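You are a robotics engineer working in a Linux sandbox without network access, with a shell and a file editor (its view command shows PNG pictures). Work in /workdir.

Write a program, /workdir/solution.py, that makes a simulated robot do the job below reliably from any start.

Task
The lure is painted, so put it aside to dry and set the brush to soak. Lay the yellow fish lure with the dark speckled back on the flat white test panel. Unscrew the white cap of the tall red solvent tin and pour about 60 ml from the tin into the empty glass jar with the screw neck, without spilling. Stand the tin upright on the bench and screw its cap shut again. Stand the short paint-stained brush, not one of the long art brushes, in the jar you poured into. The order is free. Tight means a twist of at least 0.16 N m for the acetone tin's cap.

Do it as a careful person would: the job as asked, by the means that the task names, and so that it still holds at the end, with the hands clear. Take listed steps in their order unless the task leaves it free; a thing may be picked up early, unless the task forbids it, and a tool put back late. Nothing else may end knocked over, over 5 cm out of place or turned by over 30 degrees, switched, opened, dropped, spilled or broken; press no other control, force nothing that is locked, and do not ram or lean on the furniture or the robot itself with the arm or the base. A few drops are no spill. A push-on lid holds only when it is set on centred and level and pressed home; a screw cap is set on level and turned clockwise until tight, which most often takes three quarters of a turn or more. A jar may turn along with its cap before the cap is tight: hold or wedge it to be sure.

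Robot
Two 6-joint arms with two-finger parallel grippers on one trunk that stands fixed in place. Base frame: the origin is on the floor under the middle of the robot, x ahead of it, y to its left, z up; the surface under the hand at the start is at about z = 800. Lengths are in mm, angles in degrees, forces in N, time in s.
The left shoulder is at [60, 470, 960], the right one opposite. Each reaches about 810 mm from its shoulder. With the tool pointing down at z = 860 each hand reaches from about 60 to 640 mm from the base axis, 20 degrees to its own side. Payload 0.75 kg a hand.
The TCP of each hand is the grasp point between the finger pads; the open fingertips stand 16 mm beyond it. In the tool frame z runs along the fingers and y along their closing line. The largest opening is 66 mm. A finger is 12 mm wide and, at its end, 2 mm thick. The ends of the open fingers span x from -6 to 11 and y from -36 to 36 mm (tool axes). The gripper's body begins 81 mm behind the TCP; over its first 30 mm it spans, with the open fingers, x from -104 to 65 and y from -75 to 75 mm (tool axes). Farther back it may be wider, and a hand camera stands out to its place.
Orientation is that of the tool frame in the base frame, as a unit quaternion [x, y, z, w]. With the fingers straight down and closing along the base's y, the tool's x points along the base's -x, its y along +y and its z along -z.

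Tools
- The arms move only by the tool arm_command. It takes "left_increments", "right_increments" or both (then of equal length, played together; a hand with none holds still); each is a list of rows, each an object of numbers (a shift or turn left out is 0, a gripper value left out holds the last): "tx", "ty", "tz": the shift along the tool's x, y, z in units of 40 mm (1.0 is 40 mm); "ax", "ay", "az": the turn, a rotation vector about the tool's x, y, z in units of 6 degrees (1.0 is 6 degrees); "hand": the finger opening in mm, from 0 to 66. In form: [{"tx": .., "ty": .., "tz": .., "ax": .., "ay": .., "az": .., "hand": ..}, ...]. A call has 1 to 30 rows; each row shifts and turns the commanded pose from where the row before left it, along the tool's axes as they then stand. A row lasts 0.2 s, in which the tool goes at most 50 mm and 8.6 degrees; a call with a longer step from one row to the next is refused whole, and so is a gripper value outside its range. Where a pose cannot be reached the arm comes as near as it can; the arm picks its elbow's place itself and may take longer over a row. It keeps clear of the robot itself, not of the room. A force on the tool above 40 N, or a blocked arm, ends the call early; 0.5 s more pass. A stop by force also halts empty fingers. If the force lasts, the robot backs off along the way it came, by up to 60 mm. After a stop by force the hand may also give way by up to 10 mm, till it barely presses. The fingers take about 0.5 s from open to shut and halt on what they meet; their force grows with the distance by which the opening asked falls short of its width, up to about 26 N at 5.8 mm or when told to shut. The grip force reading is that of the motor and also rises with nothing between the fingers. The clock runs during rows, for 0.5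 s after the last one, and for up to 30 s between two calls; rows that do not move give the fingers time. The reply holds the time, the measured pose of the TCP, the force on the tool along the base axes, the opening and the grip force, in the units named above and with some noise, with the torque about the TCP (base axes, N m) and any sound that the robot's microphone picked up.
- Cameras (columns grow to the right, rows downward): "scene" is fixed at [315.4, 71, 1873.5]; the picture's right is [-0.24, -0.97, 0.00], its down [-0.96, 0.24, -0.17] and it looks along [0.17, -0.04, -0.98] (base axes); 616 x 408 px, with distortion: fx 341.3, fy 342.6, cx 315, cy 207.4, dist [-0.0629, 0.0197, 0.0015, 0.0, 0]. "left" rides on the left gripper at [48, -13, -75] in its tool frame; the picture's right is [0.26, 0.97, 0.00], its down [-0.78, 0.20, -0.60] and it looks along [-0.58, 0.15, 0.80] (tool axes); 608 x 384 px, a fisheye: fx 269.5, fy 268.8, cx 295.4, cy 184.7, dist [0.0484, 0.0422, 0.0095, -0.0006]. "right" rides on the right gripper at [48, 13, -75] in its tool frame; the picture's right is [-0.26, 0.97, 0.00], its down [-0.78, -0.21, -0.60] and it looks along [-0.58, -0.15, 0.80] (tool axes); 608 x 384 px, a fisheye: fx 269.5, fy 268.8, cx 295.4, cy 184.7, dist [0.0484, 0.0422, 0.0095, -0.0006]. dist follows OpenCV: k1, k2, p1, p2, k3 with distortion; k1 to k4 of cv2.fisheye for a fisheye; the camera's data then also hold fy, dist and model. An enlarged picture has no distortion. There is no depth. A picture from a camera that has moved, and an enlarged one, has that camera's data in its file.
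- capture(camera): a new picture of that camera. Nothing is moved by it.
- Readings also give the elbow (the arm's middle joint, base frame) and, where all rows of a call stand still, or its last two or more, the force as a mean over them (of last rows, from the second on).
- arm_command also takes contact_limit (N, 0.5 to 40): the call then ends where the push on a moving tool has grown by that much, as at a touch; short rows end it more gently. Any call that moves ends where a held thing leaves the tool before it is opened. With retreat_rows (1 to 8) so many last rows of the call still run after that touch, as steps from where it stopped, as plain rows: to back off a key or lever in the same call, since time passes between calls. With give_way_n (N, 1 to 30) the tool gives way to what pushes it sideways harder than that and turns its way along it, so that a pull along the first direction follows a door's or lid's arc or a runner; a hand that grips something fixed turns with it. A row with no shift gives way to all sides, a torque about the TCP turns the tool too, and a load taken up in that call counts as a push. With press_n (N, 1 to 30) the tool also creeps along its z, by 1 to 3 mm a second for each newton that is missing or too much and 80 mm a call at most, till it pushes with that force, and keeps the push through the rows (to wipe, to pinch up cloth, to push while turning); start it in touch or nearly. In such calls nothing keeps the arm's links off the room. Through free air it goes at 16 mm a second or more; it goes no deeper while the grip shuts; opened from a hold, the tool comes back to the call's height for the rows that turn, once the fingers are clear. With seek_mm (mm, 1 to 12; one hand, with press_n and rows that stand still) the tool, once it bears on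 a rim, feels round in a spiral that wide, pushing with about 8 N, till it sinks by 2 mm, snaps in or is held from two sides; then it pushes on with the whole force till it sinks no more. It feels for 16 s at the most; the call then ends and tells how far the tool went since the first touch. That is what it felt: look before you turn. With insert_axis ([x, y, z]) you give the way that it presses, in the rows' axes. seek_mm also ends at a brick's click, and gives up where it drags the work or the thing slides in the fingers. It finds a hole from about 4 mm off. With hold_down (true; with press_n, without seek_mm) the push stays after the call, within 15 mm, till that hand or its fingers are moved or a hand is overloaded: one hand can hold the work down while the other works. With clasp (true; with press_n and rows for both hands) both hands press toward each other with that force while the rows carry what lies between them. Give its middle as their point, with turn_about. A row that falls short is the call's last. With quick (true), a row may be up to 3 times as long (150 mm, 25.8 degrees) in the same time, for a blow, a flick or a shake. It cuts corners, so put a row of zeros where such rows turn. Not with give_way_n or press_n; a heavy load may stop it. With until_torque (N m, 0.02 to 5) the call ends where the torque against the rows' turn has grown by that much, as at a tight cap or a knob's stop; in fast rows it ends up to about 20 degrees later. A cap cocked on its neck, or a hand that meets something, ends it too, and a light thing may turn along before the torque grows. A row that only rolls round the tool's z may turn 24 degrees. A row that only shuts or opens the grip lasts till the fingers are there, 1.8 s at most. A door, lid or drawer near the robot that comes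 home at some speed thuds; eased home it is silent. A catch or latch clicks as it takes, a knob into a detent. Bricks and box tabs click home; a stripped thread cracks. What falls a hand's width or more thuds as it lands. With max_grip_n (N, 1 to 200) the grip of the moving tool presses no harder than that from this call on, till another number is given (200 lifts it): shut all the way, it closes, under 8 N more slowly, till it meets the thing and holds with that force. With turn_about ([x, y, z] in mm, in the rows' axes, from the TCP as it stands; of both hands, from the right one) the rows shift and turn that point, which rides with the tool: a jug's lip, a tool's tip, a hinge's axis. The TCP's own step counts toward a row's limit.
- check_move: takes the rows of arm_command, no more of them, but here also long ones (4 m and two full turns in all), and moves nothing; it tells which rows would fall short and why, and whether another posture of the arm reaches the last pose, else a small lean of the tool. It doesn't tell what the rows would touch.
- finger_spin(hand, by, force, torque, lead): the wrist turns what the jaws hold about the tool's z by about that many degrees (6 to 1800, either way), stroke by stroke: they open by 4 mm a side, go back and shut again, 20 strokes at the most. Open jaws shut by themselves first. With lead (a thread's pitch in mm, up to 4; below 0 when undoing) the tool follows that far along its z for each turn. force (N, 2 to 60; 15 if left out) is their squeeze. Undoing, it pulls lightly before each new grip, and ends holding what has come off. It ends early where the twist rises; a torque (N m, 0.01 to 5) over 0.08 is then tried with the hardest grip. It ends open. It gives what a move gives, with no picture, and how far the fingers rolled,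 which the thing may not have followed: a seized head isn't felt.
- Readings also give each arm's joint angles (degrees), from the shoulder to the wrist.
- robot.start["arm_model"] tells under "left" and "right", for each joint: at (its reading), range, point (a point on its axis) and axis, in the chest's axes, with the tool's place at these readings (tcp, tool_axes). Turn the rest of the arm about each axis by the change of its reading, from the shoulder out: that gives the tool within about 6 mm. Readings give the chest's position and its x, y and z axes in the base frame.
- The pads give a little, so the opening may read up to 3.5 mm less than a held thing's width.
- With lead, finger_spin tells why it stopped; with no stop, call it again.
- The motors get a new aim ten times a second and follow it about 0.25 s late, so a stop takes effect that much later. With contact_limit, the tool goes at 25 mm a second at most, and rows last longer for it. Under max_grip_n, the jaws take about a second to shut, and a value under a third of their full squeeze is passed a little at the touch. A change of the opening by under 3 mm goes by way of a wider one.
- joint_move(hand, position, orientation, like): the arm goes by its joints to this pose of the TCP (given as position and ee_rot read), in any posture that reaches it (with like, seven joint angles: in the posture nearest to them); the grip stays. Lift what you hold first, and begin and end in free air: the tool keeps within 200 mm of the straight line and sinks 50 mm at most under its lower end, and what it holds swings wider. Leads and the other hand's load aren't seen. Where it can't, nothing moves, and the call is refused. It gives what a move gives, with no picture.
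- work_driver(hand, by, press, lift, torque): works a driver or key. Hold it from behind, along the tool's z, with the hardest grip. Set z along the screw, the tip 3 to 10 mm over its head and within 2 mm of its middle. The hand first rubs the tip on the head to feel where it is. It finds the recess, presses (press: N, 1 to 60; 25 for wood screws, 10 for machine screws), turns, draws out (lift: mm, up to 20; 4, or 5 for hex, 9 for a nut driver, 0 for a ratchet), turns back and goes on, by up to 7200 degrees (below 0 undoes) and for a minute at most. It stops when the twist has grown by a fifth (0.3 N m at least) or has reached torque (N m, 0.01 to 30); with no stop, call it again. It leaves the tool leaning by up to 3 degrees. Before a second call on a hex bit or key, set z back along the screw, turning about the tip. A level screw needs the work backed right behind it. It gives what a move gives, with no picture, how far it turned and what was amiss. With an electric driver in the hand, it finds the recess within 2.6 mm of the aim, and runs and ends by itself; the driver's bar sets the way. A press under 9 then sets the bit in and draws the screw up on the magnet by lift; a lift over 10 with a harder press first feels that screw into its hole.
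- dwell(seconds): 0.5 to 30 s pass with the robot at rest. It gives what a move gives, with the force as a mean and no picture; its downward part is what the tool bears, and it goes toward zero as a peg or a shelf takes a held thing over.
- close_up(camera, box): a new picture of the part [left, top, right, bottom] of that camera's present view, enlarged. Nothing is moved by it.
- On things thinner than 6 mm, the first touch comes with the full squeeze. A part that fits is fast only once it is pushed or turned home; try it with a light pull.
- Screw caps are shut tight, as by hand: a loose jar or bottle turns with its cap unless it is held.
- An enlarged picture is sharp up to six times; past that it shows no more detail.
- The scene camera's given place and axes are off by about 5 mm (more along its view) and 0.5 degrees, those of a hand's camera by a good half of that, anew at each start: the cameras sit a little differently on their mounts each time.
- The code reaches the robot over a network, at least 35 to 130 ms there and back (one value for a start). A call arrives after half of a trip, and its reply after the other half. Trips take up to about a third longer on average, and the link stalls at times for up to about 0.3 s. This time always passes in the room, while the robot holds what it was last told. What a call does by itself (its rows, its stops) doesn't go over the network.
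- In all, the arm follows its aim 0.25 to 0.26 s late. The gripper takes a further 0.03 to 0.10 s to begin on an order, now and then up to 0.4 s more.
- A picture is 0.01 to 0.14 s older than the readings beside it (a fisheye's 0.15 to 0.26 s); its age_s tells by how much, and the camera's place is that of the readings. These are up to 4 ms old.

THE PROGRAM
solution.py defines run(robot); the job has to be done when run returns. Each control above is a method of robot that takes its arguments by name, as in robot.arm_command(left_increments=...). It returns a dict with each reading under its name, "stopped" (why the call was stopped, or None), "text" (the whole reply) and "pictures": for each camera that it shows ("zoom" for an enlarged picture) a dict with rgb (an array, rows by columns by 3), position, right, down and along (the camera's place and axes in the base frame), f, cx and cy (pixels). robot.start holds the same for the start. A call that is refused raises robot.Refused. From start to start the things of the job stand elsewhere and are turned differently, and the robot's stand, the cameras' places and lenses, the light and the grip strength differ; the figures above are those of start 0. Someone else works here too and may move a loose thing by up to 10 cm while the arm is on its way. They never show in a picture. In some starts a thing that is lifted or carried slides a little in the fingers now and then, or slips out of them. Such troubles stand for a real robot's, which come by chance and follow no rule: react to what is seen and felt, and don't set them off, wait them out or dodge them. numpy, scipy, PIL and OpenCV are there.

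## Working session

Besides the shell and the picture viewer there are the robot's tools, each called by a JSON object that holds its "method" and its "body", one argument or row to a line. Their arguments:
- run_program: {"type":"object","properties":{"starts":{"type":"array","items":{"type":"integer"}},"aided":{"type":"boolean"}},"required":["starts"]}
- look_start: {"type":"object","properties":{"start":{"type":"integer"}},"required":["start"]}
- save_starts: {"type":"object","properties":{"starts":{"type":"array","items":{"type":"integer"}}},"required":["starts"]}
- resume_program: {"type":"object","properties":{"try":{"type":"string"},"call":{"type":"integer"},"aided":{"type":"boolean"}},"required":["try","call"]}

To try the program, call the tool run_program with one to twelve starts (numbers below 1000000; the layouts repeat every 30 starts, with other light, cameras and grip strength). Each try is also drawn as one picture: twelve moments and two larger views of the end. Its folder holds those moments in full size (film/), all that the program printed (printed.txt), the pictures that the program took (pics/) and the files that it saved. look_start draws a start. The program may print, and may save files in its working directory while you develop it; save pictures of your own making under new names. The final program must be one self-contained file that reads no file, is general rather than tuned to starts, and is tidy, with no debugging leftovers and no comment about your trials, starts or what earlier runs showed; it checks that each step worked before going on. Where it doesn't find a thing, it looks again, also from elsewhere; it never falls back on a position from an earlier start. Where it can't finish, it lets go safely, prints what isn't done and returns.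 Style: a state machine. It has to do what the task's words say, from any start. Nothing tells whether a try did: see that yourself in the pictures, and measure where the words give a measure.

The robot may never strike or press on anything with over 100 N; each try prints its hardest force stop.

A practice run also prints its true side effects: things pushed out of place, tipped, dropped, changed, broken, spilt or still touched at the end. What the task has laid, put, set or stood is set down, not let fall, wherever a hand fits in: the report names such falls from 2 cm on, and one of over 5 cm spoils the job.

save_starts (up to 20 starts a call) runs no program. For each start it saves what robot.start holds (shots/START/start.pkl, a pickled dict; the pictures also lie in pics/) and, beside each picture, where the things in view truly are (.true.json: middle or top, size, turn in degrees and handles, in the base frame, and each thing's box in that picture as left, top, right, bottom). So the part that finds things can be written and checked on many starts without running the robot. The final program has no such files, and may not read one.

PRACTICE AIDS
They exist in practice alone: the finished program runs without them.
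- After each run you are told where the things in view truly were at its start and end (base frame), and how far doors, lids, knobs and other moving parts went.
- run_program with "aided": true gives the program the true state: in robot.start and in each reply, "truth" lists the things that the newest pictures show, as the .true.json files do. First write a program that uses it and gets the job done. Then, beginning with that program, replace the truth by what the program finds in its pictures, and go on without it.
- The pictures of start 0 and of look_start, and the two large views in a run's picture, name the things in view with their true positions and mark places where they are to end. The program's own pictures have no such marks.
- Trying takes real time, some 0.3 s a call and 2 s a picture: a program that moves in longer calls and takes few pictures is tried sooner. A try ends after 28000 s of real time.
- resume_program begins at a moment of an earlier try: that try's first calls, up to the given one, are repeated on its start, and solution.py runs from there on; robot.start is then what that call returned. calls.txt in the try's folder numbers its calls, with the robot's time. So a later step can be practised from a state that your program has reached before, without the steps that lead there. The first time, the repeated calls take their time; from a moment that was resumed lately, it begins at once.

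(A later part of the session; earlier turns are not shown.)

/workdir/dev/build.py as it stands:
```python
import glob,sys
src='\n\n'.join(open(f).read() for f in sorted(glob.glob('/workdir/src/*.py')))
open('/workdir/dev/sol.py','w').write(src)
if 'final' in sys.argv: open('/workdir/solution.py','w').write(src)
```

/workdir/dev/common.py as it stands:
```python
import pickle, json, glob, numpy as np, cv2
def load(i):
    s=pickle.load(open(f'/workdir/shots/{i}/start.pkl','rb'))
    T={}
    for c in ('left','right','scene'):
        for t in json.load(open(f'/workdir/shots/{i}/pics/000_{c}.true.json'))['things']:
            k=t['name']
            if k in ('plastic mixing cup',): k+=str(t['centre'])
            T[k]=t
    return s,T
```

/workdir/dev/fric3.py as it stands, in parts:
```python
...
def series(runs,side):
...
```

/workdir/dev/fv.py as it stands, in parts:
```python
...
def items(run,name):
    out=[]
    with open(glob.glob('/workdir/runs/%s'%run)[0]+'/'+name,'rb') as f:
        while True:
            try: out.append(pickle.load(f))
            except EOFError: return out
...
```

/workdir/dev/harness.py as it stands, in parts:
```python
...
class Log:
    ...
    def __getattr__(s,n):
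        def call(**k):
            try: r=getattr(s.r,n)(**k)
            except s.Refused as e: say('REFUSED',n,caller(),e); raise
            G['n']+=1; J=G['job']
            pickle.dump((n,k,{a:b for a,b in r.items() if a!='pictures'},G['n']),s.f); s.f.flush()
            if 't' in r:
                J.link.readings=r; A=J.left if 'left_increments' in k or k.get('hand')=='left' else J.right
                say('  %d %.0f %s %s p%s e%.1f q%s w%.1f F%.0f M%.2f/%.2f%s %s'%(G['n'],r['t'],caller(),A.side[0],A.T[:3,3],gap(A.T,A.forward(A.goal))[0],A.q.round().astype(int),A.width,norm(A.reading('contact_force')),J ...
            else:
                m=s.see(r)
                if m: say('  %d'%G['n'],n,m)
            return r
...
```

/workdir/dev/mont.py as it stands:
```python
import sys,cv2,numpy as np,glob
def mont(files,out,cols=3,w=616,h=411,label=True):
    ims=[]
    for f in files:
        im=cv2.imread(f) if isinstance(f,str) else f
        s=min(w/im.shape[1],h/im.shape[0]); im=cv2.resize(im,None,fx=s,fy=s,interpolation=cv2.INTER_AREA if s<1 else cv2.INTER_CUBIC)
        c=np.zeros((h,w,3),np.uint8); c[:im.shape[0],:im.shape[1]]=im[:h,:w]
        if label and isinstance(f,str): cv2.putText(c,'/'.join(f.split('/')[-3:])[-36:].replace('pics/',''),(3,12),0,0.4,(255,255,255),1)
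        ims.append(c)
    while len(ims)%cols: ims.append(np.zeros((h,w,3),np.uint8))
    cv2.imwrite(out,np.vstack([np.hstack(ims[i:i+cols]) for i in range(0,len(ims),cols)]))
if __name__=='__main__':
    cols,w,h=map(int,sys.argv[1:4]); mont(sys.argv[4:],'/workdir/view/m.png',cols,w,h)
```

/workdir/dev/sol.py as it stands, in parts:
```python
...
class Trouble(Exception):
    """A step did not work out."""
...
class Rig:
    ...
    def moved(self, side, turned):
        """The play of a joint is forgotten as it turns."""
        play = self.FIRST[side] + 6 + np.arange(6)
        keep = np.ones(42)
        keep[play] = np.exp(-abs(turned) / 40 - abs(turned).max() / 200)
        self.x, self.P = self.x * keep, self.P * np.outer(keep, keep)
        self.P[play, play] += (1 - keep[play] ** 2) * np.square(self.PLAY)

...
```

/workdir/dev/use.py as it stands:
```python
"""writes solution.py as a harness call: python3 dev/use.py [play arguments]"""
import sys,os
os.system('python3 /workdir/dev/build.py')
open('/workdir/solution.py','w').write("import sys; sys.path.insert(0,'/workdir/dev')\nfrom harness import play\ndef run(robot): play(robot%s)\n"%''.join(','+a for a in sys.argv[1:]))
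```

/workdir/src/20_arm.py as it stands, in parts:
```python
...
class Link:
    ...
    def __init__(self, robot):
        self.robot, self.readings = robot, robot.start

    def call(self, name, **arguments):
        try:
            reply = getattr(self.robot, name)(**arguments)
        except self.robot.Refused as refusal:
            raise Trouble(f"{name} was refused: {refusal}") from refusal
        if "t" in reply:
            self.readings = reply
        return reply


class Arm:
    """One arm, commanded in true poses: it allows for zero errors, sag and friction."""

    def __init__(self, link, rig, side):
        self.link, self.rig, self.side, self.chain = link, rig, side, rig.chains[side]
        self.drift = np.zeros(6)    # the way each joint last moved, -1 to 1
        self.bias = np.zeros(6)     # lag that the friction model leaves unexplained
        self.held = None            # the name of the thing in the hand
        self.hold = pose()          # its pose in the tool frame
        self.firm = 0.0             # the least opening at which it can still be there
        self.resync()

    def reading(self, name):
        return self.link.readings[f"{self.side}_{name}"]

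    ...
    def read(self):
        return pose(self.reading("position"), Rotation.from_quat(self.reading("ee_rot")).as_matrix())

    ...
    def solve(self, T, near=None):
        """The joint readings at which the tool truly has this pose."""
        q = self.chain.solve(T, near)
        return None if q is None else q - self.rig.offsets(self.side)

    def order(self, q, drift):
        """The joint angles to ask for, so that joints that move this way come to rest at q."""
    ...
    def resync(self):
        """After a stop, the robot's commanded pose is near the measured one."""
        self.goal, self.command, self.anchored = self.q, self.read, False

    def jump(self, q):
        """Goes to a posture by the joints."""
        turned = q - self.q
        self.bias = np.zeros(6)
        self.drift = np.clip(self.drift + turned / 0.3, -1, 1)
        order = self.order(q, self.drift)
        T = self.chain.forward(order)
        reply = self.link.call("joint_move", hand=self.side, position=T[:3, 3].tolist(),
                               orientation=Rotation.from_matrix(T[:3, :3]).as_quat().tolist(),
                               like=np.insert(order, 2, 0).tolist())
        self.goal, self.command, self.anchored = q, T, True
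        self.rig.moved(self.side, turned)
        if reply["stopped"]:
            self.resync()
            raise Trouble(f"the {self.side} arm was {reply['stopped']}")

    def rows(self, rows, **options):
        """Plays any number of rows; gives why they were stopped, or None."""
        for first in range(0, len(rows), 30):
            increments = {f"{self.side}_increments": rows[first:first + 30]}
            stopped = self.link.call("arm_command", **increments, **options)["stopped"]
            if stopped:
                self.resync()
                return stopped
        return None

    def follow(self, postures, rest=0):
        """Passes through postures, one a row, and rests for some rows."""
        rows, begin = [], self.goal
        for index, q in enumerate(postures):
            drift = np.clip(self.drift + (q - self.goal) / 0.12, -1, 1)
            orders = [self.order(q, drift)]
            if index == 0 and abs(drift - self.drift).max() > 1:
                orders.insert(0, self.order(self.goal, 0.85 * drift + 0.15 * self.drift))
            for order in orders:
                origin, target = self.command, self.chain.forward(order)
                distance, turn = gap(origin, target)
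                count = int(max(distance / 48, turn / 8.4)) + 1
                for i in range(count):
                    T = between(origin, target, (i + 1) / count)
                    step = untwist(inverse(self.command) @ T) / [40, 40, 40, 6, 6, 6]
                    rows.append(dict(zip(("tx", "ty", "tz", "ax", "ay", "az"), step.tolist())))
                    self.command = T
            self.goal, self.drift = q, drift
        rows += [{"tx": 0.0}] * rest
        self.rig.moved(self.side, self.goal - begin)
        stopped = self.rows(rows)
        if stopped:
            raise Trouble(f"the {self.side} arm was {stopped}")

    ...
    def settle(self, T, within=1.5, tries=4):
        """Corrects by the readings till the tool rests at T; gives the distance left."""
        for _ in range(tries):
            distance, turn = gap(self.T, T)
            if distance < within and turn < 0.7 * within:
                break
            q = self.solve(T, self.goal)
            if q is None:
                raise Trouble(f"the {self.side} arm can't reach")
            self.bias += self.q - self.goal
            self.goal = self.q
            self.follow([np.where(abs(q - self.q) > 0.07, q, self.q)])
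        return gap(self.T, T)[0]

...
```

View /workdir/runs/016_start3/film.png

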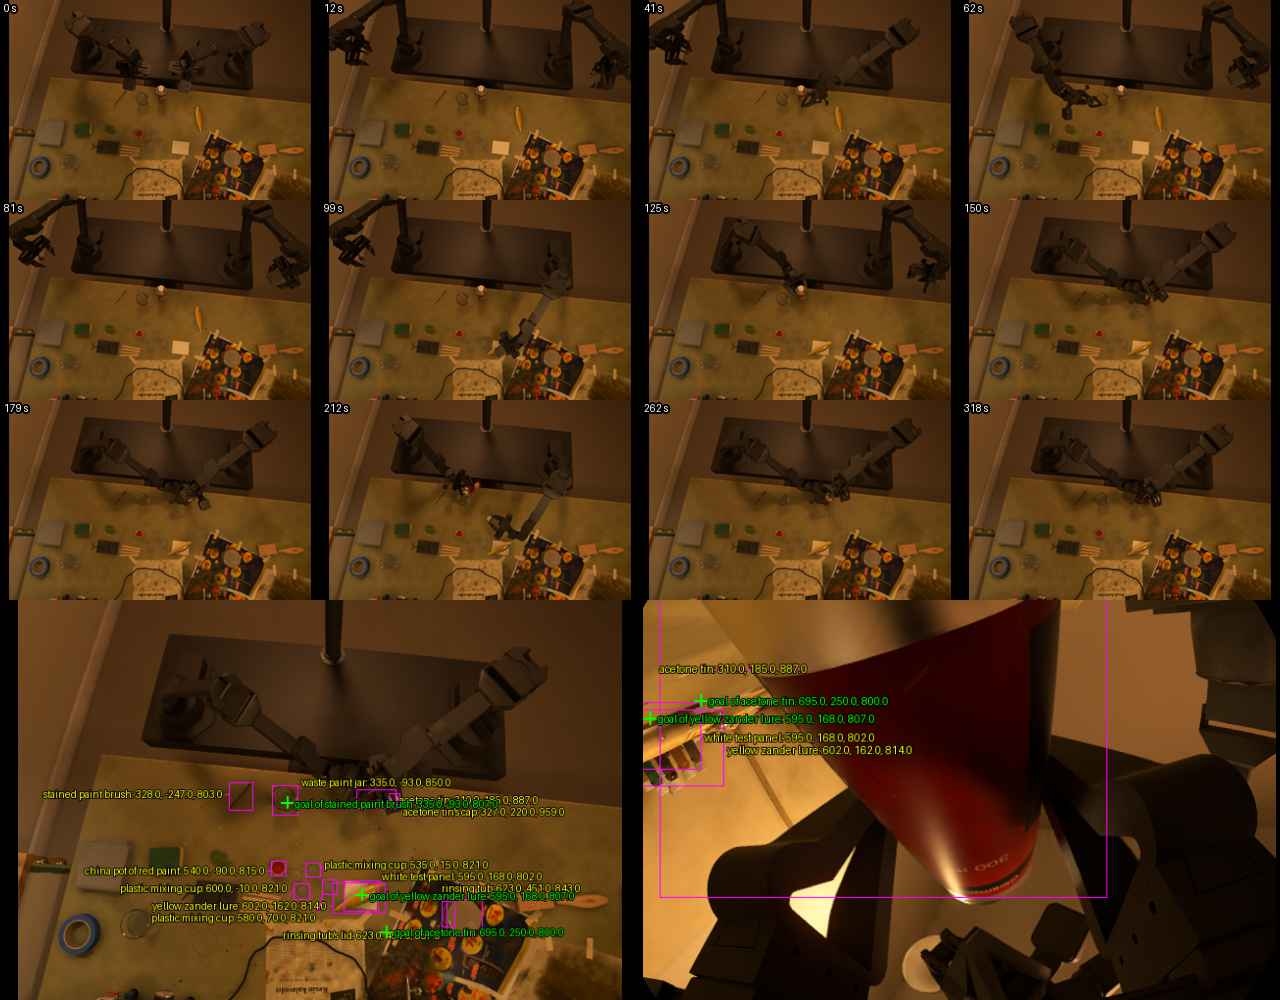

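```bash
cd /workdir && tail -42 runs/016_start3/calls.txt | cut -c1-160; ls runs/016_start3/pics | grep png | tail -22 | tr '\n' ' '
```

```text
122 225.9 s close_up
123 228.4 s arm_command
124 228.5 s close_up
125 231.0 s arm_command
126 231.1 s close_up
127 233.6 s arm_command
128 233.7 s close_up
129 235.5 s arm_command
130 235.7 s close_up
131 239.4 s arm_command
132 239.5 s close_up
133 243.4 s arm_command
134 248.8 s arm_command
135 253.1 s arm_command
136 254.1 s arm_command
137 256.1 s arm_command
138 262.4 s arm_command
139 262.5 s capture
140 264.9 s arm_command
141 265.7 s arm_command
142 266.7 s arm_command
143 267.7 s arm_command
144 268.8 s arm_command
145 287.2 s arm_command
146 293.8 s arm_command
147 299.5 s arm_command
148 300.7 s arm_command
149 304.6 s arm_command
150 305.4 s arm_command
151 305.4 s capture
152 306.7 s arm_command
153 307.7 s arm_command
154 308.7 s arm_command
155 309.7 s arm_command
156 311.1 s arm_command
157 312.3 s arm_command
158 313.1 s arm_command
159 313.9 s arm_command
160 314.1 s capture
161 315.4 s arm_command
162 316.6 s arm_command
163 318.0 s arm_command
097_left.png 099_left.png 113_left.png 128_zoom.png 133_zoom.png 135_right.png 136_left.png 137_zoom.png 140_zoom.png 142_zoom.png 144_zoom.png 146_zoom.png 149_zoom.png 151_zoom.png 153_zoom.png 155_zoom.png 157_zoom.png 160_zoom.png 162_zoom.png 171_left.png 185_left.png 194_left.png 
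```

```bash
cd /workdir && python3 dev/mont.py 3 520 330 runs/016_start3/pics/{097_left,113_left,135_right,162_zoom,171_left,185_left}.png
```

```text
(no output)
```

View /workdir/view/m.png

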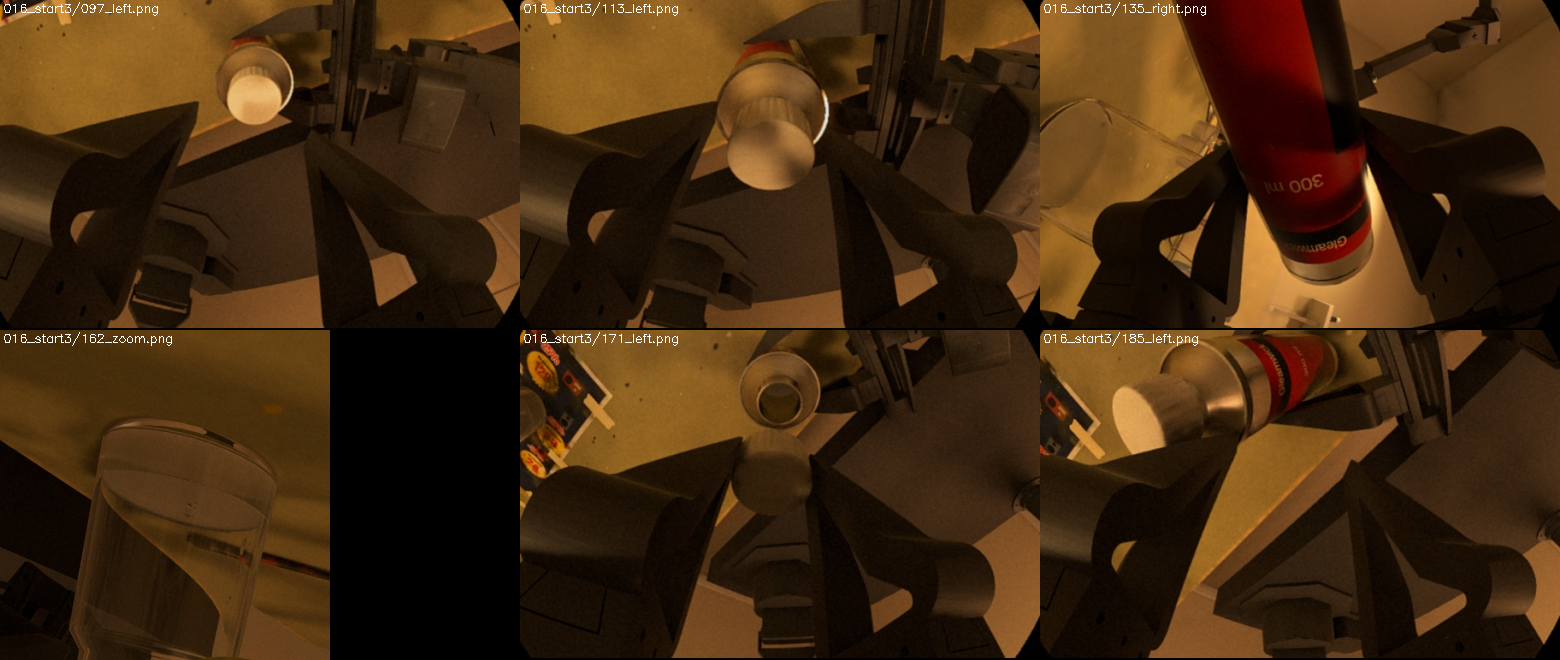

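```bash
cd /workdir && python3 - <<'EOF'
s=open('src/20_arm.py').read()
s=s.replace("""        self.robot, self.readings = robot, robot.start
""","""        self.robot, self.readings, self.arms = robot, robot.start, []
""").replace("""            self.readings = reply
        return reply
""","""            self.readings = reply
        if reply.get("stopped"):
            for arm in self.arms:
                arm.resync()
        return reply
""").replace("""        self.resync()

    def reading(""","""        self.resync()
        link.arms.append(self)

    def reading(""").replace("""        self.goal, self.command, self.anchored = q, T, True
        self.rig.moved(self.side, turned)
        if reply["stopped"]:
            self.resync()
            raise Trouble(f"the {self.side} arm was {reply['stopped']}")
""","""        self.rig.moved(self.side, turned)
        if reply["stopped"]:
            raise Trouble(f"the {self.side} arm was {reply['stopped']}")
        self.goal, self.command, self.anchored = q, T, True
""").replace("""            if stopped:
                self.resync()
                return stopped
""","""            if stopped:
                return stopped
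""").replace("""            self.bias += self.q - self.goal
            self.goal = self.q
            self.follow([np.where(abs(q - self.q) > 0.07, q, self.q)])
""","""            way = np.sign(q - self.q) * (abs(q - self.q) > 0.09 * within * np.array([1, 1, 1, 2, 2, 4]))
            self.drift = np.where(way, way, self.drift)
            self.bias = self.bias + self.order(self.q, self.drift) - self.chain.solve(self.command, self.q)
            self.bias = np.where(way * self.bias > 0.1, way * 0.1, self.bias)
            self.goal = self.q
            self.follow([self.q, np.where(way, q, self.q)])
""").replace("""            orders = [self.order(q, drift)]
""","""            self.bias = self.bias * (drift * self.drift >= 0)
            orders = [self.order(q, drift)]
""")
open('src/20_arm.py','w').write(s)
s=open('dev/harness.py').read()
s=s.replace("{a:b for a,b in r.items() if 'sound' in a or 'heard' in a or (a=='stopped' and b)} or ''","' '.join(str(b).replace('; the commanded pose is now the measured one','').replace('stopped in ','') for a,b in r.items() if 'sound' in a or 'heard' in a or (a=='stopped' and b))")
open('dev/harness.py','w').write(s)
EOF
python3 dev/use.py
```

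```text
(no output)
```

{"method": "run_program", "body": {
  "starts": [3,5,8,12],
  "aided": true
}}

```text
start 3: the program ran to its end; ended at 363 s after 198 calls; force stops 1, the hardest at 40 N; side effects: none; picture: runs/017_start3/film.png
truly, at the start (base frame, mm): yellow zander lure middle [411.0, 269.0, 810.0], turned 12.0 degrees; white test panel middle [595.0, 168.0, 802.0], turned -91.0 degrees; acetone tin middle [291.0, 18.0, 886.0], turned 179.0 degrees; waste paint jar middle [335.0, -92.0, 850.0], turned -98.0 degrees; painting bench top top [695.0, 250.0, 800.0], turned -90.0 degrees; stained paint brush middle [328.0, -247.0, 803.0], turned 149.0 degrees; acetone tin's cap middle [291.0, 18.0, 965.0], turned 179.0 degrees; china pot of red paint middle [540.0, -90.0, 815.0], turned -90.0 degrees; plastic mixing cup middle [535.0, 15.0, 821.0], turned -90.0 degrees; plastic mixing cup middle [580.0, 70.0, 821.0], turned -90.0 degrees; plastic mixing cup middle [600.0, -10.0, 821.0], turned -90.0 degrees
truly, at the end (base frame, mm): yellow zander lure middle [601.0, 145.0, 814.0], turned -60.0 degrees; white test panel middle [595.0, 168.0, 802.0], turned -91.0 degrees; acetone tin middle [313.0, 187.0, 886.0], turned -147.0 degrees; waste paint jar middle [335.0, -92.0, 850.0], turned -97.0 degrees; painting bench top top [695.0, 250.0, 800.0], turned -90.0 degrees; stained paint brush middle [352.0, -264.0, 803.0], turned 148.0 degrees; sponge middle [550.0, -440.0, 816.0]; china pot of red paint middle [540.0, -90.0, 815.0], turned -90.0 degrees; airbrush stand middle [640.0, -270.0, 867.0], turned -90.0 degrees; clean stirring stick middle [625.0, -130.0, 801.0], turned -94.0 degrees; clean stirring stick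 middle [641.0, -132.0, 801.0], turned -91.0 degrees; clean stirring stick middle [657.0, -134.0, 801.0], turned -88.0 degrees; plastic mixing cup middle [535.0, 15.0, 821.0], turned -90.0 degrees; clean stirring stick middle [673.0, -136.0, 801.0], turned -85.0 degrees; plastic mixing cup middle [600.0, -10.0, 821.0], turned -90.0 degrees; acetone tin's cap middle [313.0, 187.0, 965.0], turned 70.0 degrees
pick_brush the right hand has not got the brush
pick_brush the right arm was stopped in row 3 (right hand): the held thing left the tool; the commanded pose is now the measured one

start 5: the program ran to its end; ended at 386 s after 205 calls; force stops 2, the hardest at 56 N; side effects: none; picture: runs/017_start5/film.png
truly, at the start (base frame, mm): yellow zander lure middle [362.0, 143.0, 810.0], turned -151.0 degrees; white test panel middle [624.0, 169.0, 803.0], turned -17.0 degrees; acetone tin middle [428.0, -72.0, 886.0], turned 71.0 degrees; waste paint jar middle [501.0, -291.0, 850.0], turned -34.0 degrees; painting bench top top [695.0, 250.0, 800.0], turned -90.0 degrees; stained paint brush middle [267.0, -311.0, 803.0], turned 58.0 degrees; acetone tin's cap middle [428.0, -72.0, 965.0], turned 71.0 degrees; china pot of red paint middle [540.0, -90.0, 815.0], turned -90.0 degrees; plastic mixing cup middle [535.0, 15.0, 821.0], turned -90.0 degrees; plastic mixing cup middle [580.0, 70.0, 821.0], turned -90.0 degrees; plastic mixing cup middle [600.0, -10.0, 821.0], turned -90.0 degrees; clean stirring stick middle [625.0, -130.0, 801.0], turned -94.0 degrees
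truly, at the end (base frame, mm): yellow zander lure middle [622.0, 159.0, 814.0], turned -19.0 degrees; white test panel middle [624.0, 170.0, 803.0], turned -17.0 degrees; acetone tin middle [287.0, 51.0, 886.0], turned 91.0 degrees; waste paint jar middle [501.0, -291.0, 850.0], turned -34.0 degrees; painting bench top top [695.0, 250.0, 800.0], turned -90.0 degrees; stained paint brush middle [267.0, -310.0, 803.0], turned 55.0 degrees; sponge middle [550.0, -440.0, 816.0]; china pot of red paint middle [540.0, -90.0, 815.0], turned -90.0 degrees; airbrush stand middle [640.0, -270.0, 867.0], turned -90.0 degrees; acetone tin's cap middle [287.0, 51.0, 965.0], turned -57.0 degrees; clean stirring stick middle [625.0, -130.0, 801.0], turned -94.0 degrees
pick_brush the right hand has not got the brush
pick_brush the right hand has not got the brush

start 8: the program ran to its end; ended at 310 s after 162 calls; force stops 0; side effects: acetone is still touched; picture: runs/017_start8/film.png
truly, at the start (base frame, mm): yellow zander lure middle [305.0, 204.0, 810.0], turned -111.0 degrees; white test panel middle [671.0, 209.0, 803.0], turned 7.0 degrees; acetone tin middle [339.0, 7.0, 886.0], turned 122.0 degrees; waste paint jar middle [447.0, -130.0, 850.0], turned 37.0 degrees; painting bench top top [695.0, 250.0, 800.0], turned -90.0 degrees; stained paint brush middle [315.0, -353.0, 803.0], turned -53.0 degrees; acetone tin's cap middle [339.0, 7.0, 965.0], turned 122.0 degrees; china pot of red paint middle [540.0, -90.0, 815.0], turned -90.0 degrees; plastic mixing cup middle [535.0, 15.0, 821.0], turned -90.0 degrees; plastic mixing cup middle [580.0, 70.0, 821.0], turned -90.0 degrees
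truly, at the end (base frame, mm): yellow zander lure middle [689.0, 218.0, 814.0], turned -2.0 degrees; white test panel middle [671.0, 209.0, 803.0], turned 7.0 degrees; acetone tin middle [320.0, 76.0, 885.0], turned 136.0 degrees; waste paint jar middle [447.0, -130.0, 850.0], turned 37.0 degrees; painting bench top top [695.0, 250.0, 800.0], turned -90.0 degrees; stained paint brush middle [315.0, -353.0, 803.0], turned -53.0 degrees; acetone tin's cap middle [342.0, 115.0, 953.0], turned 174.0 degrees; plastic mixing cup middle [535.0, 15.0, 821.0], turned -90.0 degrees; plastic mixing cup middle [580.0, 70.0, 821.0], turned -90.0 degrees; china pot of red paint middle [540.0, -90.0, 815.0], turned -90.0 degrees; plastic mixing cup middle [600.0, -10.0, 821.0], turned -90.0 degrees; clean stirring stick middle [625.0, -130.0, 801.0], turned -94.0 degrees; clean stirring stick middle [641.0, -132.0, 801.0], turned -91.0 degrees; clean stirring stick middle [657.0, -134.0, 801.0], turned -88.0 degrees; clean stirring stick middle [673.0, -136.0, 801.0], turned -85.0 degrees
truly, parts that move: airbrush's paint lever turns from 0 (shut) to 22 (open) degrees: -0 at the start, -0 to -0 on the way, -0 at the end; airbrush trigger slides from 0 (shut) to 2 (open) mm: -0 at the start, -0 to -0 on the way, -0 at the end
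tighten the left hand has not got the cap
tighten the left hand has not got the cap

start 12: the program ran to its end; ended at 304 s after 155 calls; force stops 0; side effects: acetone tipped; acetone is still touched; picture: runs/017_start12/film.png
truly, at the start (base frame, mm): yellow zander lure middle [393.0, 74.0, 810.0], turned 3.0 degrees; white test panel middle [468.0, 172.0, 802.0], turned -154.0 degrees; acetone tin middle [284.0, -32.0, 886.0], turned -37.0 degrees; waste paint jar middle [484.0, -204.0, 850.0], turned -78.0 degrees; painting bench top top [695.0, 250.0, 800.0], turned -90.0 degrees; stained paint brush middle [291.0, -293.0, 803.0], turned -9.0 degrees; acetone tin's cap middle [284.0, -32.0, 965.0], turned -37.0 degrees; plastic mixing cup middle [535.0, 15.0, 821.0], turned -90.0 degrees; plastic mixing cup middle [580.0, 70.0, 821.0], turned -90.0 degrees; china pot of red paint middle [540.0, -90.0, 815.0], turned -90.0 degrees
truly, at the end (base frame, mm): yellow zander lure middle [483.0, 185.0, 814.0], turned 29.0 degrees; white test panel middle [467.0, 173.0, 802.0], turned -154.0 degrees; acetone tin middle [338.0, 144.0, 883.0], turned -32.0 degrees; waste paint jar middle [484.0, -204.0, 850.0], turned -78.0 degrees; painting bench top top [695.0, 250.0, 800.0], turned -90.0 degrees; stained paint brush middle [291.0, -293.0, 803.0], turned -9.0 degrees; acetone tin's cap middle [361.0, 194.0, 942.0], turned -51.0 degrees; plastic mixing cup middle [535.0, 15.0, 821.0], turned -90.0 degrees; plastic mixing cup middle [580.0, 70.0, 821.0], turned -90.0 degrees; plastic mixing cup middle [600.0, -10.0, 821.0], turned -90.0 degrees; china pot of red paint middle [540.0, -90.0, 815.0], turned -90.0 degrees; clean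 stirring stick middle [625.0, -130.0, 801.0], turned -94.0 degrees; rinsing tub's lid middle [623.0, 451.0, 887.0], turned -90.0 degrees; rinsing tub middle [623.0, 451.0, 843.0], turned -90.0 degrees; clean stirring stick middle [641.0, -132.0, 801.0], turned -91.0 degrees; clean stirring stick middle [657.0, -134.0, 801.0], turned -88.0 degrees
tighten the left hand has not got the cap
tighten the left hand has not got the cap
```

```bash
cd /workdir && cat > dev/st.sh <<'EOF'
#!/bin/bash
# st.sh RUN STATE [lines]: the trace from that state on
awk -v s="STATE $2" 'index($0,s){p=1} p' /workdir/runs/$1/out.txt | head -${3:-30} | sed -E 's/ +/ /g; s/\[ /[/g' | cut -c1-${4:-190}
EOF
chmod +x dev/st.sh; for s in 8 12; do dev/st.sh 017_start$s seat_cap 17 230; done; for s in 3 5; do dev/st.sh 017_start$s seat_cap 13 230 | tail -9; done
```

```text
STATE seat_cap call 134 t 246.5 cpu 23
 135 252 seat_cap/go l p[313.6 95.4 1022.7] e2.3 q[56 18 72 -2 89 166] w29.8 F16 M-0.01/0.04 cap[319,100,1014,71,0]e[5,4,0] 
 136 look seat_cap left marks 34
 fit seat_cap 0.77 0.99 [314. 96.6 1023.2] d [-0.8 0.1 -0.5 -0. 0.4 -0. ]
 fit seat_cap 0.64 0.98 [319.8 79.5 799. ] d [-0.8 -3.5 -0.6 0. 0. 0. ]
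 137 255 seat_cap/move l p[319.5 77.4 993.6] e1.2 q[57 23 71 -2 86 166] w29.8 F6 M-0.03/0.05 cap[324,82,985,71,0]e[4,4,0] 
 138 256 seat_cap/settle l p[319.3 77.7 991.9] e3.0 q[57 23 71 -2 86 166] w29.8 F8 M-0.10/0.04 tin[323,83,886,127,1]e[3,0,0] cap[324,82,983,71,1]e[4,4,0] 
 139 257 seat_cap/settle l p[320.2 77.2 998.5] e4.0 q[57 23 70 -2 86 166] w29.8 F8 M0.02/0.06 cap[325,82,989,71,0]e[4,4,-1] 
 140 258 seat_cap/settle l p[320.7 78.6 994.4] e1.0 q[56 23 71 -2 86 166] w29.8 F6 M0.03/0.04 cap[325,83,986,70,0]e[4,4,0] 
 141 259 seat_cap/settle l p[320. 78. 994.2] e0.8 q[56 23 71 -2 86 166] w29.8 F22 M-0.06/0.01 cap[325,82,985,71,0]e[5,3,-1] 
 142 277 seat_cap l p[321.9 77.5 979.3] e15.6 q[56 21 77 -1 79 165] w30.0 F25 M-0.06/0.09 tin[324,82,887,127,2]e[3,-1,1] cap[327,81,971,70,2]e[5,4,0] 
STATE tighten call 142 t 277.3 cpu 24
 143 284 tighten/roll l p[322.8 77.9 975. ] e1.1 q[56 21 78 -1 78 -12] w29.8 F21 M0.07/-0.06 tin[326,82,887,127,2]e[3,0,1] cap[328,80,969,-110,2]e[5,3,3] 
 144 290 tighten/roll l p[323.5 77.3 971.6] e4.2 q[56 21 78 -1 77 -166] w29.4 F24 M0.04/0.00 tin[326,82,886,127,1]e[3,0,0] cap[328,81,967,92,1]e[4,4,4] 
 145 291 tighten/grip_cap/grip l p[325.6 80.2 963. ] e13.4 q[56 22 78 -2 77 -166] w50.7 F11 M-0.01/-0.08 tin[325,82,886,127,1]e[3,-1,0] cap[326,82,967,92,1] 
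 146 294 tighten/grip_cap/roll l p[309.1 73.1 958.2] e22.4 q[57 23 78 0 78 165] w48.4 F16 M0.00/-0.37 tin[345,64,889,133,35]e[0,-7,7] cap[373,100,956,135,35] 
 147 295 tighten/grip_cap l p[309.4 71.9 958.1] e22.6 q[57 23 78 0 77 166] w48.7 F15 M0.06/-0.25 tin[344,64,888,133,35]e[-1,-7,7] cap[373,101,954,135,35] 
STATE seat_cap call 131 t 245.2 cpu 23
 132 251 seat_cap/go l p[331.3 157.8 1024.8] e3.0 q[51 11 84 -4 84 166] w29.6 F15 M0.00/0.03 tin[339,142,886,-33,0]e[-1,-3,0] cap[336,158,1016,-82,0]e[5,0,1] 
 133 look seat_cap left marks 39
 fit seat_cap 0.83 0.99 [331.2 157.4 1024.9] d [-0. -0.2 -0.2 -0. 0.2 -0. ]
 fit seat_cap 0.57 0.95 [335.6 142.1 797.1] d [-5.2 -3. -2.7 0. 0. 0. ]
 134 254 seat_cap/move l p[336.4 142.3 993.6] e0.8 q[52 14 84 -4 80 166] w29.6 F6 M0.08/0.04 tin[339,143,886,-33,0]e[-1,-2,0] cap[340,143,985,-82,0]e[4,1,1] 
 135 272 seat_cap l p[334.9 143.5 977.7] e15.5 q[51 14 89 -3 75 165] w29.6 F22 M0.03/0.12 tin[338,143,886,-34,1]e[-1,-3,1] cap[339,144,971,-85,1]e[4,1,3] 
STATE tighten call 135 t 271.9 cpu 24
 136 278 tighten/roll l p[335.5 143. 974.7] e0.9 q[51 14 89 -3 74 -11] w29.6 F21 M0.11/-0.09 tin[338,143,886,-35,1]e[-2,-3,1] cap[339,144,969,97,0]e[3,1,4] 
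 137 284 tighten/roll l p[336. 143. 972.6] e2.3 q[51 14 89 -3 74 -165] w29.3 F26 M0.05/0.09 tin[339,143,886,-35,1]e[-1,-3,1] cap[340,143,967,-59,0]e[4,0,4] 
 138 285 tighten/grip_cap/grip l p[338.2 147.1 964.1] e11.5 q[51 14 90 -3 73 -166] w51.0 F14 M0.01/-0.04 tin[339,143,886,-35,0]e[-1,-3,1] cap[339,143,967,-59,0] 
 139 289 tighten/grip_cap/roll l p[340.2 149. 959.9] e16.6 q[50 15 90 -4 73 166] w50.5 F7 M-0.08/0.12 tin[338,146,889,-32,42]e[0,0,5] cap[360,195,949,-51,42] 
 140 290 tighten/grip_cap l p[340.5 149.4 959.7] e17.0 q[50 15 90 -4 73 166] w50.5 F5 M-0.01/0.05 tin[338,145,889,-32,42]e[0,-1,6] 
 141 look tighten/grip_cap/cap_top left marks 14
 fit tighten/grip_cap/cap_top 0.56 1.00 [346.1 140.9 982.5] d [6.8 -2.6 6.1 0. 0. 0. ]
 142 291 grip_cap/settle l p[344.7 144.6 969.5] e12.5 q[50 17 85 -4 78 166] w50.5 F17 M-0.02/0.05 tin[337,145,886,-32,43]e[-1,-1,6] cap[360,195,945,-51,43] 
 143 292 grip_cap/settle l p[346.6 142.5 974. ] e7.6 q[50 17 84 -3 79 166] w50.5 F7 M0.04/0.06 
 fit seat_cap 0.71 0.96 [305.4 178.7 800. ] d [3.7 -4.6 -0.8 0. 0. 0. ]
 138 262 seat_cap/move l p[305.7 178.6 994.3] e0.9 q[50 6 96 -2 79 166] w29.2 F6 M0.04/-0.02 cap[310,184,986,163,1]e[5,5,0] 
 139 263 seat_cap/settle l p[306.7 180.1 992.2] e2.8 q[49 6 96 -2 79 166] w29.2 F12 M0.01/-0.06 tin[308,185,887,-145,1]e[7,2,0] cap[311,186,984,163,0]e[5,6,0] 
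 140 264 seat_cap/settle l p[306.9 179.5 995.4] e1.2 q[49 5 96 -2 79 165] w29.2 F8 M-0.01/-0.03 cap[311,185,987,162,0]e[4,6,0] 
 141 265 seat_cap/settle l p[306.7 178.9 996. ] e1.0 q[49 5 96 -2 79 166] w29.2 F8 M-0.02/-0.05 cap[311,184,988,163,0]e[5,5,0] 
 142 266 seat_cap/settle l p[304.3 179.5 993.8] e1.8 q[50 5 96 -2 79 166] w29.2 F6 M-0.01/-0.02 cap[308,185,985,163,0]e[4,6,-1] 
 143 272 seat_cap l p[306.5 177.8 979.2] e15.8 q[49 6 98 -1 76 166] w29.2 F2 M0.05/0.05 tin[309,184,886,-145,1]e[6,2,-1] cap[310,183,971,163,1]e[4,5,0] row 10 (left hand): it sank and bears again, or is held from two sides
STATE tighten call 143 t 272.0 cpu 25
 144 279 tighten/roll l p[306.1 177.6 977.9] e2.0 q[49 6 98 -1 76 -11] w29.2 F5 M0.07/-0.08 tin[309,184,887,-145,0]e[6,2,0] cap[309,184,969,-14,0]e[3,6,-1] 
 fit seat_cap 0.62 0.98 [301.6 61.3 796.8] d [-0.9 -0.8 -3.6 0. 0. 0. ]
 139 268 seat_cap/move l p[303.8 59.5 990.7] e2.4 q[59 25 69 0 87 166] w29.4 F10 M-0.02/-0.04 cap[304,61,983,32,0]e[0,1,0] 
 140 269 seat_cap/settle l p[300.6 58.6 989.7] e2.3 q[60 24 70 0 86 166] w29.4 F24 M-0.02/0.00 cap[301,60,982,32,0]e[0,1,0] 
 141 270 seat_cap/settle l p[301.9 59. 995.1] e4.6 q[59 24 69 0 87 166] w29.4 F10 M0.05/-0.01 cap[302,60,987,32,0]e[0,0,0] 
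 142 271 seat_cap/settle l p[303.7 59.1 995.2] e5.2 q[59 24 69 0 87 166] w29.4 F21 M0.02/-0.01 cap[304,60,987,32,1]e[0,0,-1] 
 143 272 seat_cap/settle l p[302.5 60.6 989.8] e1.8 q[59 24 70 0 86 166] w29.4 F25 M-0.03/-0.06 cap[303,62,982,32,0]e[1,1,0] 
 144 291 seat_cap l p[297.7 61. 977.1] e14.9 q[60 21 77 0 78 167] w29.3 F31 M-0.01/-0.21 tin[300,61,886,90,1]e[-2,-3,0] cap[299,62,971,29,1]e[1,1,2] 
STATE tighten call 144 t 290.7 cpu 23
 145 297 tighten/roll l p[296. 65. 974.1] e4.8 q[60 20 79 0 77 -11] w29.3 F13 M0.05/-0.10 tin[299,62,886,90,1]e[-2,-2,0] cap[297,63,969,-150,1]e[1,-1,3] 
```

```bash
cd /workdir && cat > dev/fric4.py <<'EOF'
from fric3 import *
import re
rows=[]
for run in sys.argv[1:]:
    names={int(m[1]):m[2] for m in re.finditer(r'^  (\d+) \d+ (\S+)',open('/workdir/runs/%s/out.txt'%run).read(),re.M)}
    for side in('left','right'):
        S=series([run],side)
        for a,b in zip(S,S[1:]):
            if side=='left' and 'settle' in names.get(b[0],'') and b[0]<135 and run.endswith(('3','8')):
                print(b[0],' | '.join('lag %5.2f dc %5.2f dq %5.2f lag %5.2f'%(a[3][j]-a[1][j],b[1][j]-a[1][j],b[3][j]-a[3][j],b[3][j]-b[1][j]) for j in (0,1,2,4)))
EOF
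cd dev && python3 fric4.py 017_start3 017_start8
```

```text
81 lag -0.21 dc -0.00 dq  0.12 lag -0.09 | lag  0.21 dc  0.28 dq  0.04 lag -0.04 | lag -0.00 dc  0.85 dq  0.94 lag  0.09 | lag -0.13 dc -1.05 dq -0.97 lag -0.05
90 lag -0.12 dc -0.74 dq -0.35 lag  0.27 | lag  0.71 dc -1.68 dq -0.25 lag  2.14 | lag  0.03 dc  0.54 dq  0.30 lag -0.21 | lag  0.07 dc  0.00 dq  0.08 lag  0.14
76 lag  0.00 dc -0.34 dq -0.24 lag  0.10 | lag  0.64 dc -2.29 dq -0.22 lag  2.72 | lag -0.52 dc  1.68 dq  1.82 lag -0.38 | lag  0.30 dc -0.95 dq -1.01 lag  0.23
77 lag  0.10 dc  0.00 dq -0.03 lag  0.07 | lag  2.72 dc -0.20 dq -0.25 lag  2.67 | lag -0.38 dc -1.36 dq -0.53 lag  0.45 | lag  0.23 dc -0.00 dq -0.12 lag  0.12
78 lag  0.07 dc -0.00 dq -0.01 lag  0.05 | lag  2.67 dc  2.35 dq  0.14 lag  0.45 | lag  0.45 dc  0.90 dq  0.16 lag -0.28 | lag  0.12 dc  0.47 dq  0.11 lag -0.24
87 lag -0.04 dc  0.00 dq -0.01 lag -0.06 | lag  0.91 dc -2.09 dq -0.42 lag  2.58 | lag  0.02 dc  0.78 dq  0.47 lag -0.29 | lag  0.12 dc  0.00 dq -0.09 lag  0.03
```

```bash
cd /workdir && dev/st.sh 017_start3 pick_brush 40 200 | grep -v search; dev/st.sh 017_start5 pick_brush 15 220 | grep -v search
```

```text
STATE pick_brush call 175 t 329.9 cpu 26
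 178 332 pick_brush/grip r p[227.8 -558.5 1107. ] e4.0 q[-29 -31 109 4 99 -2] w29.6 F5 M0.00/-0.04 
 179 338 pick_brush/go r p[364. -276.2 884.6] e3.0 q[18 22 101 30 78 -140] w29.6 F11 M-0.01/0.25 
 180 look pick_brush right marks 13
 fit pick_brush/confirm 0.78 0.95 [318.2 -253.2 800. ] d [1. 3. 0. 0. 0. 0.5]
 181 340 pick_brush/move r p[359.2 -277.3 830.3] e1.4 q[18 28 104 31 71 -145] w29.6 F5 M-0.01/0.20 
 182 341 pick_brush/move r p[359. -277.1 817.1] e5.9 q[18 30 104 31 69 -146] w30.4 F22 M-0.01/0.53 
 183 342 pick_brush/clasp/grip r p[358.7 -277.4 817.6] e6.3 q[18 29 104 31 69 -146] w19.5 F4 M0.03/0.01 brush[327,-248,803,148,14] row 1 (right hand): the force on the tool passed its limit at 40 N (t
TROUBLE pick_brush the right hand has not got the brush
STATE pick_brush call 183 t 342.2 cpu 27
 184 343 pick_brush/withdraw/grip r p[358.8 -277.4 817.6] e0.2 q[18 29 104 31 69 -146] w35.5 F3 M0.05/-0.03 brush[327,-248,803,148,9] 
 185 345 withdraw/move r p[361.8 -275.7 893.4] e6.8 q[18 20 101 30 78 -140] w35.5 F9 M0.02/-0.20 
 186 348 park/go r p[226.1 -561.3 1110.9] e4.3 q[-31 -32 109 5 99 -141] w35.5 F11 M0.00/-0.01 
 187 349 withdraw/park/go/jump r p[228.9 -559.4 1109. ] e1.5 q[-28 -31 109 4 99 -140] w35.5 F11 M0.05/0.04 
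 188 350 park/go r p[229.1 -559.5 1109.2] e1.2 q[-28 -31 109 4 99 -140] w35.5 F11 M0.05/0.01 
 191 352 pick_brush/grip r p[229.1 -559.8 1109.4] e1.0 q[-29 -31 109 4 99 -140] w29.6 F8 M-0.01/-0.06 
 192 355 pick_brush/go r p[361.7 -277.1 889.9] e5.0 q[18 21 102 30 78 -139] w29.6 F13 M0.03/0.24 
 193 look pick_brush right marks 20
 fit pick_brush/confirm 0.83 0.94 [317.9 -254.2 800. ] d [0.2 3.6 0. 0. 0. 1.1]
 194 357 pick_brush/move r p[357.5 -279. 829.2] e1.2 q[18 28 105 31 70 -144] w29.6 F6 M0.02/0.23 
 195 359 pick_brush/move r p[358.3 -277.9 816.9] e6.0 q[18 29 105 31 68 -145] w29.2 F16 M0.04/0.24 
 196 360 pick_brush/clasp/grip r p[358.5 -278. 816.9] e6.0 q[18 29 105 32 68 -145] w2.7 F16 M0.00/0.22 brush[327,-248,803,147,4] 
 197 362 pick_brush/move r p[359.7 -278.4 886.7] e1.4 q[18 21 102 30 78 -140] w0.0 F9 M0.04/-0.21 brush[351,-262,812,148,3]e[32,-7,-60] 
STATE soak_brush call 197 t 362.0 cpu 28
STATE pick_brush call 197 t 362.0 cpu 28
 198 363 park/go r p[359.4 -282.9 893. ] e374.9 q[17 20 102 30 78 -140] w0.0 F7 M0.07/0.25 brush[352,-264,803,148,9] row 3 (right hand): the held thing left the tool
TROUBLE pick_brush the right arm was stopped in row 3 (right hand): the held thing left the tool; the commanded pose is now the measured one
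END {'pour', 'lure', 'cap'} call 198
STATE pick_brush call 180 t 356.8 cpu 25
 183 358 pick_brush/grip r p[229.1 -559.6 1113.2] e3.3 q[-27 -31 108 -2 102 -2] w29.8 F8 M-0.08/-0.06 
 184 362 pick_brush/go r p[247.3 -348.4 889.7] e4.5 q[29 -21 147 5 45 -36] w29.8 F9 M-0.06/0.08 
 185 look pick_brush right marks 10
 fit pick_brush/confirm 0.85 0.96 [265.8 -309.6 800. ] d [0.3 1.5 0. 0. 0. 0.6]
 186 364 pick_brush/move r p[241.5 -345.8 831.9] e2.5 q[31 -10 153 9 29 -40] w29.8 F9 M-0.06/0.05 
 187 365 pick_brush/settle r p[243.2 -346. 829. ] e1.6 q[30 -9 152 9 28 -40] w29.8 F12 M-0.03/0.00 
 188 366 pick_brush/settle r p[246. -345.7 831. ] e2.0 q[30 -10 152 9 28 -40] w29.8 F10 M-0.03/0.06 
 189 367 pick_brush/settle r p[245.4 -346.2 830.6] e1.8 q[30 -10 152 9 28 -40] w29.8 F16 M-0.04/-0.05 
 190 368 pick_brush/settle r p[243. -345.7 830.9] e1.3 q[31 -10 152 8 28 -39] w29.8 F17 M-0.04/-0.06 
 191 370 pick_brush/move r p[243.5 -344.6 817. ] e4.5 q[31 -6 153 10 24 -41] w29.8 F36 M-0.07/0.03 
 192 370 pick_brush/clasp/grip r p[239.6 -341.7 817.5] e7.5 q[31 -7 153 12 24 -39] w25.6 F22 M0.00/-0.13 brush[267,-311,803,57,16] row 1 (right hand): the force on the tool passed its limit at 52 N (the readings are from
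TROUBLE pick_brush the right hand has not got the brush
```

```bash
cd /workdir && for s in 3 8 12; do dev/st.sh 017_start$s pick_lure 22 170 | grep -E 'fit|search|lay_lure/move|clasp'; done; python3 dev/fv.py 017_start3 $(grep -m1 'look lay_lure' runs/017_start3/out.txt | awk '{print "v"$1, $1}') 017_start8 $(grep -m1 'look lay_lure' runs/017_start8/out.txt | awk '{print "v"$1, $1}') 017_start12 $(grep -m1 'look lay_lure' runs/017_start12/out.txt | awk '{print "v"$1, $1}')
```

```text
 search lure ['0.87'] [405.9 263.8] 11 err [-5.1 -5.2]
 search panel ['1.00', '1.00', '1.00', '1.00'] [589.6 159.8] 89 err [-5.4 -8.2]
 fit pick_lure/confirm 0.15 0.89 [404.4 263.8 800. ] d [-1.5 0.3 0. 0. 0. -0.1]
 45 87 pick_lure/clasp/grip l p[386.8 262. 818.6] e0.9 q[42 16 124 -40 31 88] w39.0 F7 M0.11/-0.02 lure[410,268,810,8,1] 
 fit lay_lure/confirm 0.02 0.91 [591. 147.5 800. ] d [-12.3 -1.7 0. 0. 0. -2.2]
 49 94 lay_lure/move l p[587.9 156.7 836.2] e1.7 q[26 48 62 14 52 -36] w38.6 F21 M-0.11/0.04 lure[600,146,826,-60,3]e[4,5,-1] 
 50 96 lay_lure/move l p[588.3 155.6 823.8] e3.0 q[26 48 63 15 49 -36] w38.6 F8 M-0.13/0.03 lure[600,145,814,-60,3]e[4,5,-1] 
 52 99 lay_lure/move l p[588.3 154.6 893.8] e2.3 q[26 44 58 13 59 -33] w57.7 F8 M0.03/0.01 
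 search lure ['0.86'] [597.1 137.7] -62 err [-3.9 -7.3]
 search lure ['0.86'] [303. 200.3] -112 err [-2. -3.7]
 search panel ['0.99', '0.98', '0.98', '0.98'] [665.7 201.7] 7 err [-5.3 -7.3]
 fit pick_lure/confirm 0.78 0.98 [303.3 201. 800. ] d [-0.7 0. 0. 0. 0. -0.1]
 45 85 pick_lure/clasp/grip l p[312.7 216.9 817.3] e1.0 q[26 20 125 52 47 52] w38.8 F5 M0.26/0.07 lure[307,203,810,-111,3] 
 fit lay_lure/confirm 0.04 0.85 [674.7 209.5 800. ] d [9.8 6.7 0. 0. 0. 2. ]
 50 98 lay_lure/move l p[665.6 213.2 833.7] e2.8 q[27 51 60 -25 38 -142] w38.8 F21 M0.20/0.02 lure[688,217,826,-2,3]e[4,8,0] 
 51 99 lay_lure/move l p[665.8 213.9 821.4] e2.4 q[27 52 61 -26 36 -140] w38.8 F14 M0.17/0.04 lure[689,218,814,-2,2]e[5,8,0] panel[671,209,802,7,1] 
 53 103 lay_lure/move l p[665.7 213.6 894.5] e3.5 q[27 46 58 -22 44 -146] w57.8 F9 M-0.12/0.03 
 search lure ['0.85'] [391.1 74. ] 3 err [-1.9 0. ]
 search panel ['1.00', '1.00', '1.00'] [464.9 171.7] 27 err [-3.1 -0.3]
 fit pick_lure/confirm 0.37 0.96 [387.9 75.1 800. ] d [-3.1 1.2 0. 0. 0. 0.2]
 45 86 pick_lure/clasp/grip l p[374.1 76.5 818. ] e1.3 q[53 40 78 -3 61 55] w38.9 F7 M0.00/-0.02 lure[392,74,810,3,2] 
 fit lay_lure/confirm 0.00 0.90 [468.9 179.8 800. ] d [7.1 5.5 0. 0. 0. 3.1]
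 49 92 lay_lure/move l p[463.8 178.8 834.9] e2.4 q[37 37 79 -4 62 66] w38.9 F7 M0.07/0.01 lure[483,184,827,29,2]e[6,0,0] 
 50 93 lay_lure/move l p[464. 179.4 822. ] e2.0 q[37 38 80 -4 60 66] w38.9 F10 M0.07/0.05 lure[483,184,814,29,2]e[6,0,0] 
 52 96 lay_lure/move l p[464. 179.9 892.7] e1.7 q[37 32 76 -4 70 66] w58.0 F9 M0.00/0.02 
 search lure ['0.80'] [478.6 188.1] 29 err [-4.4 3.1]
```

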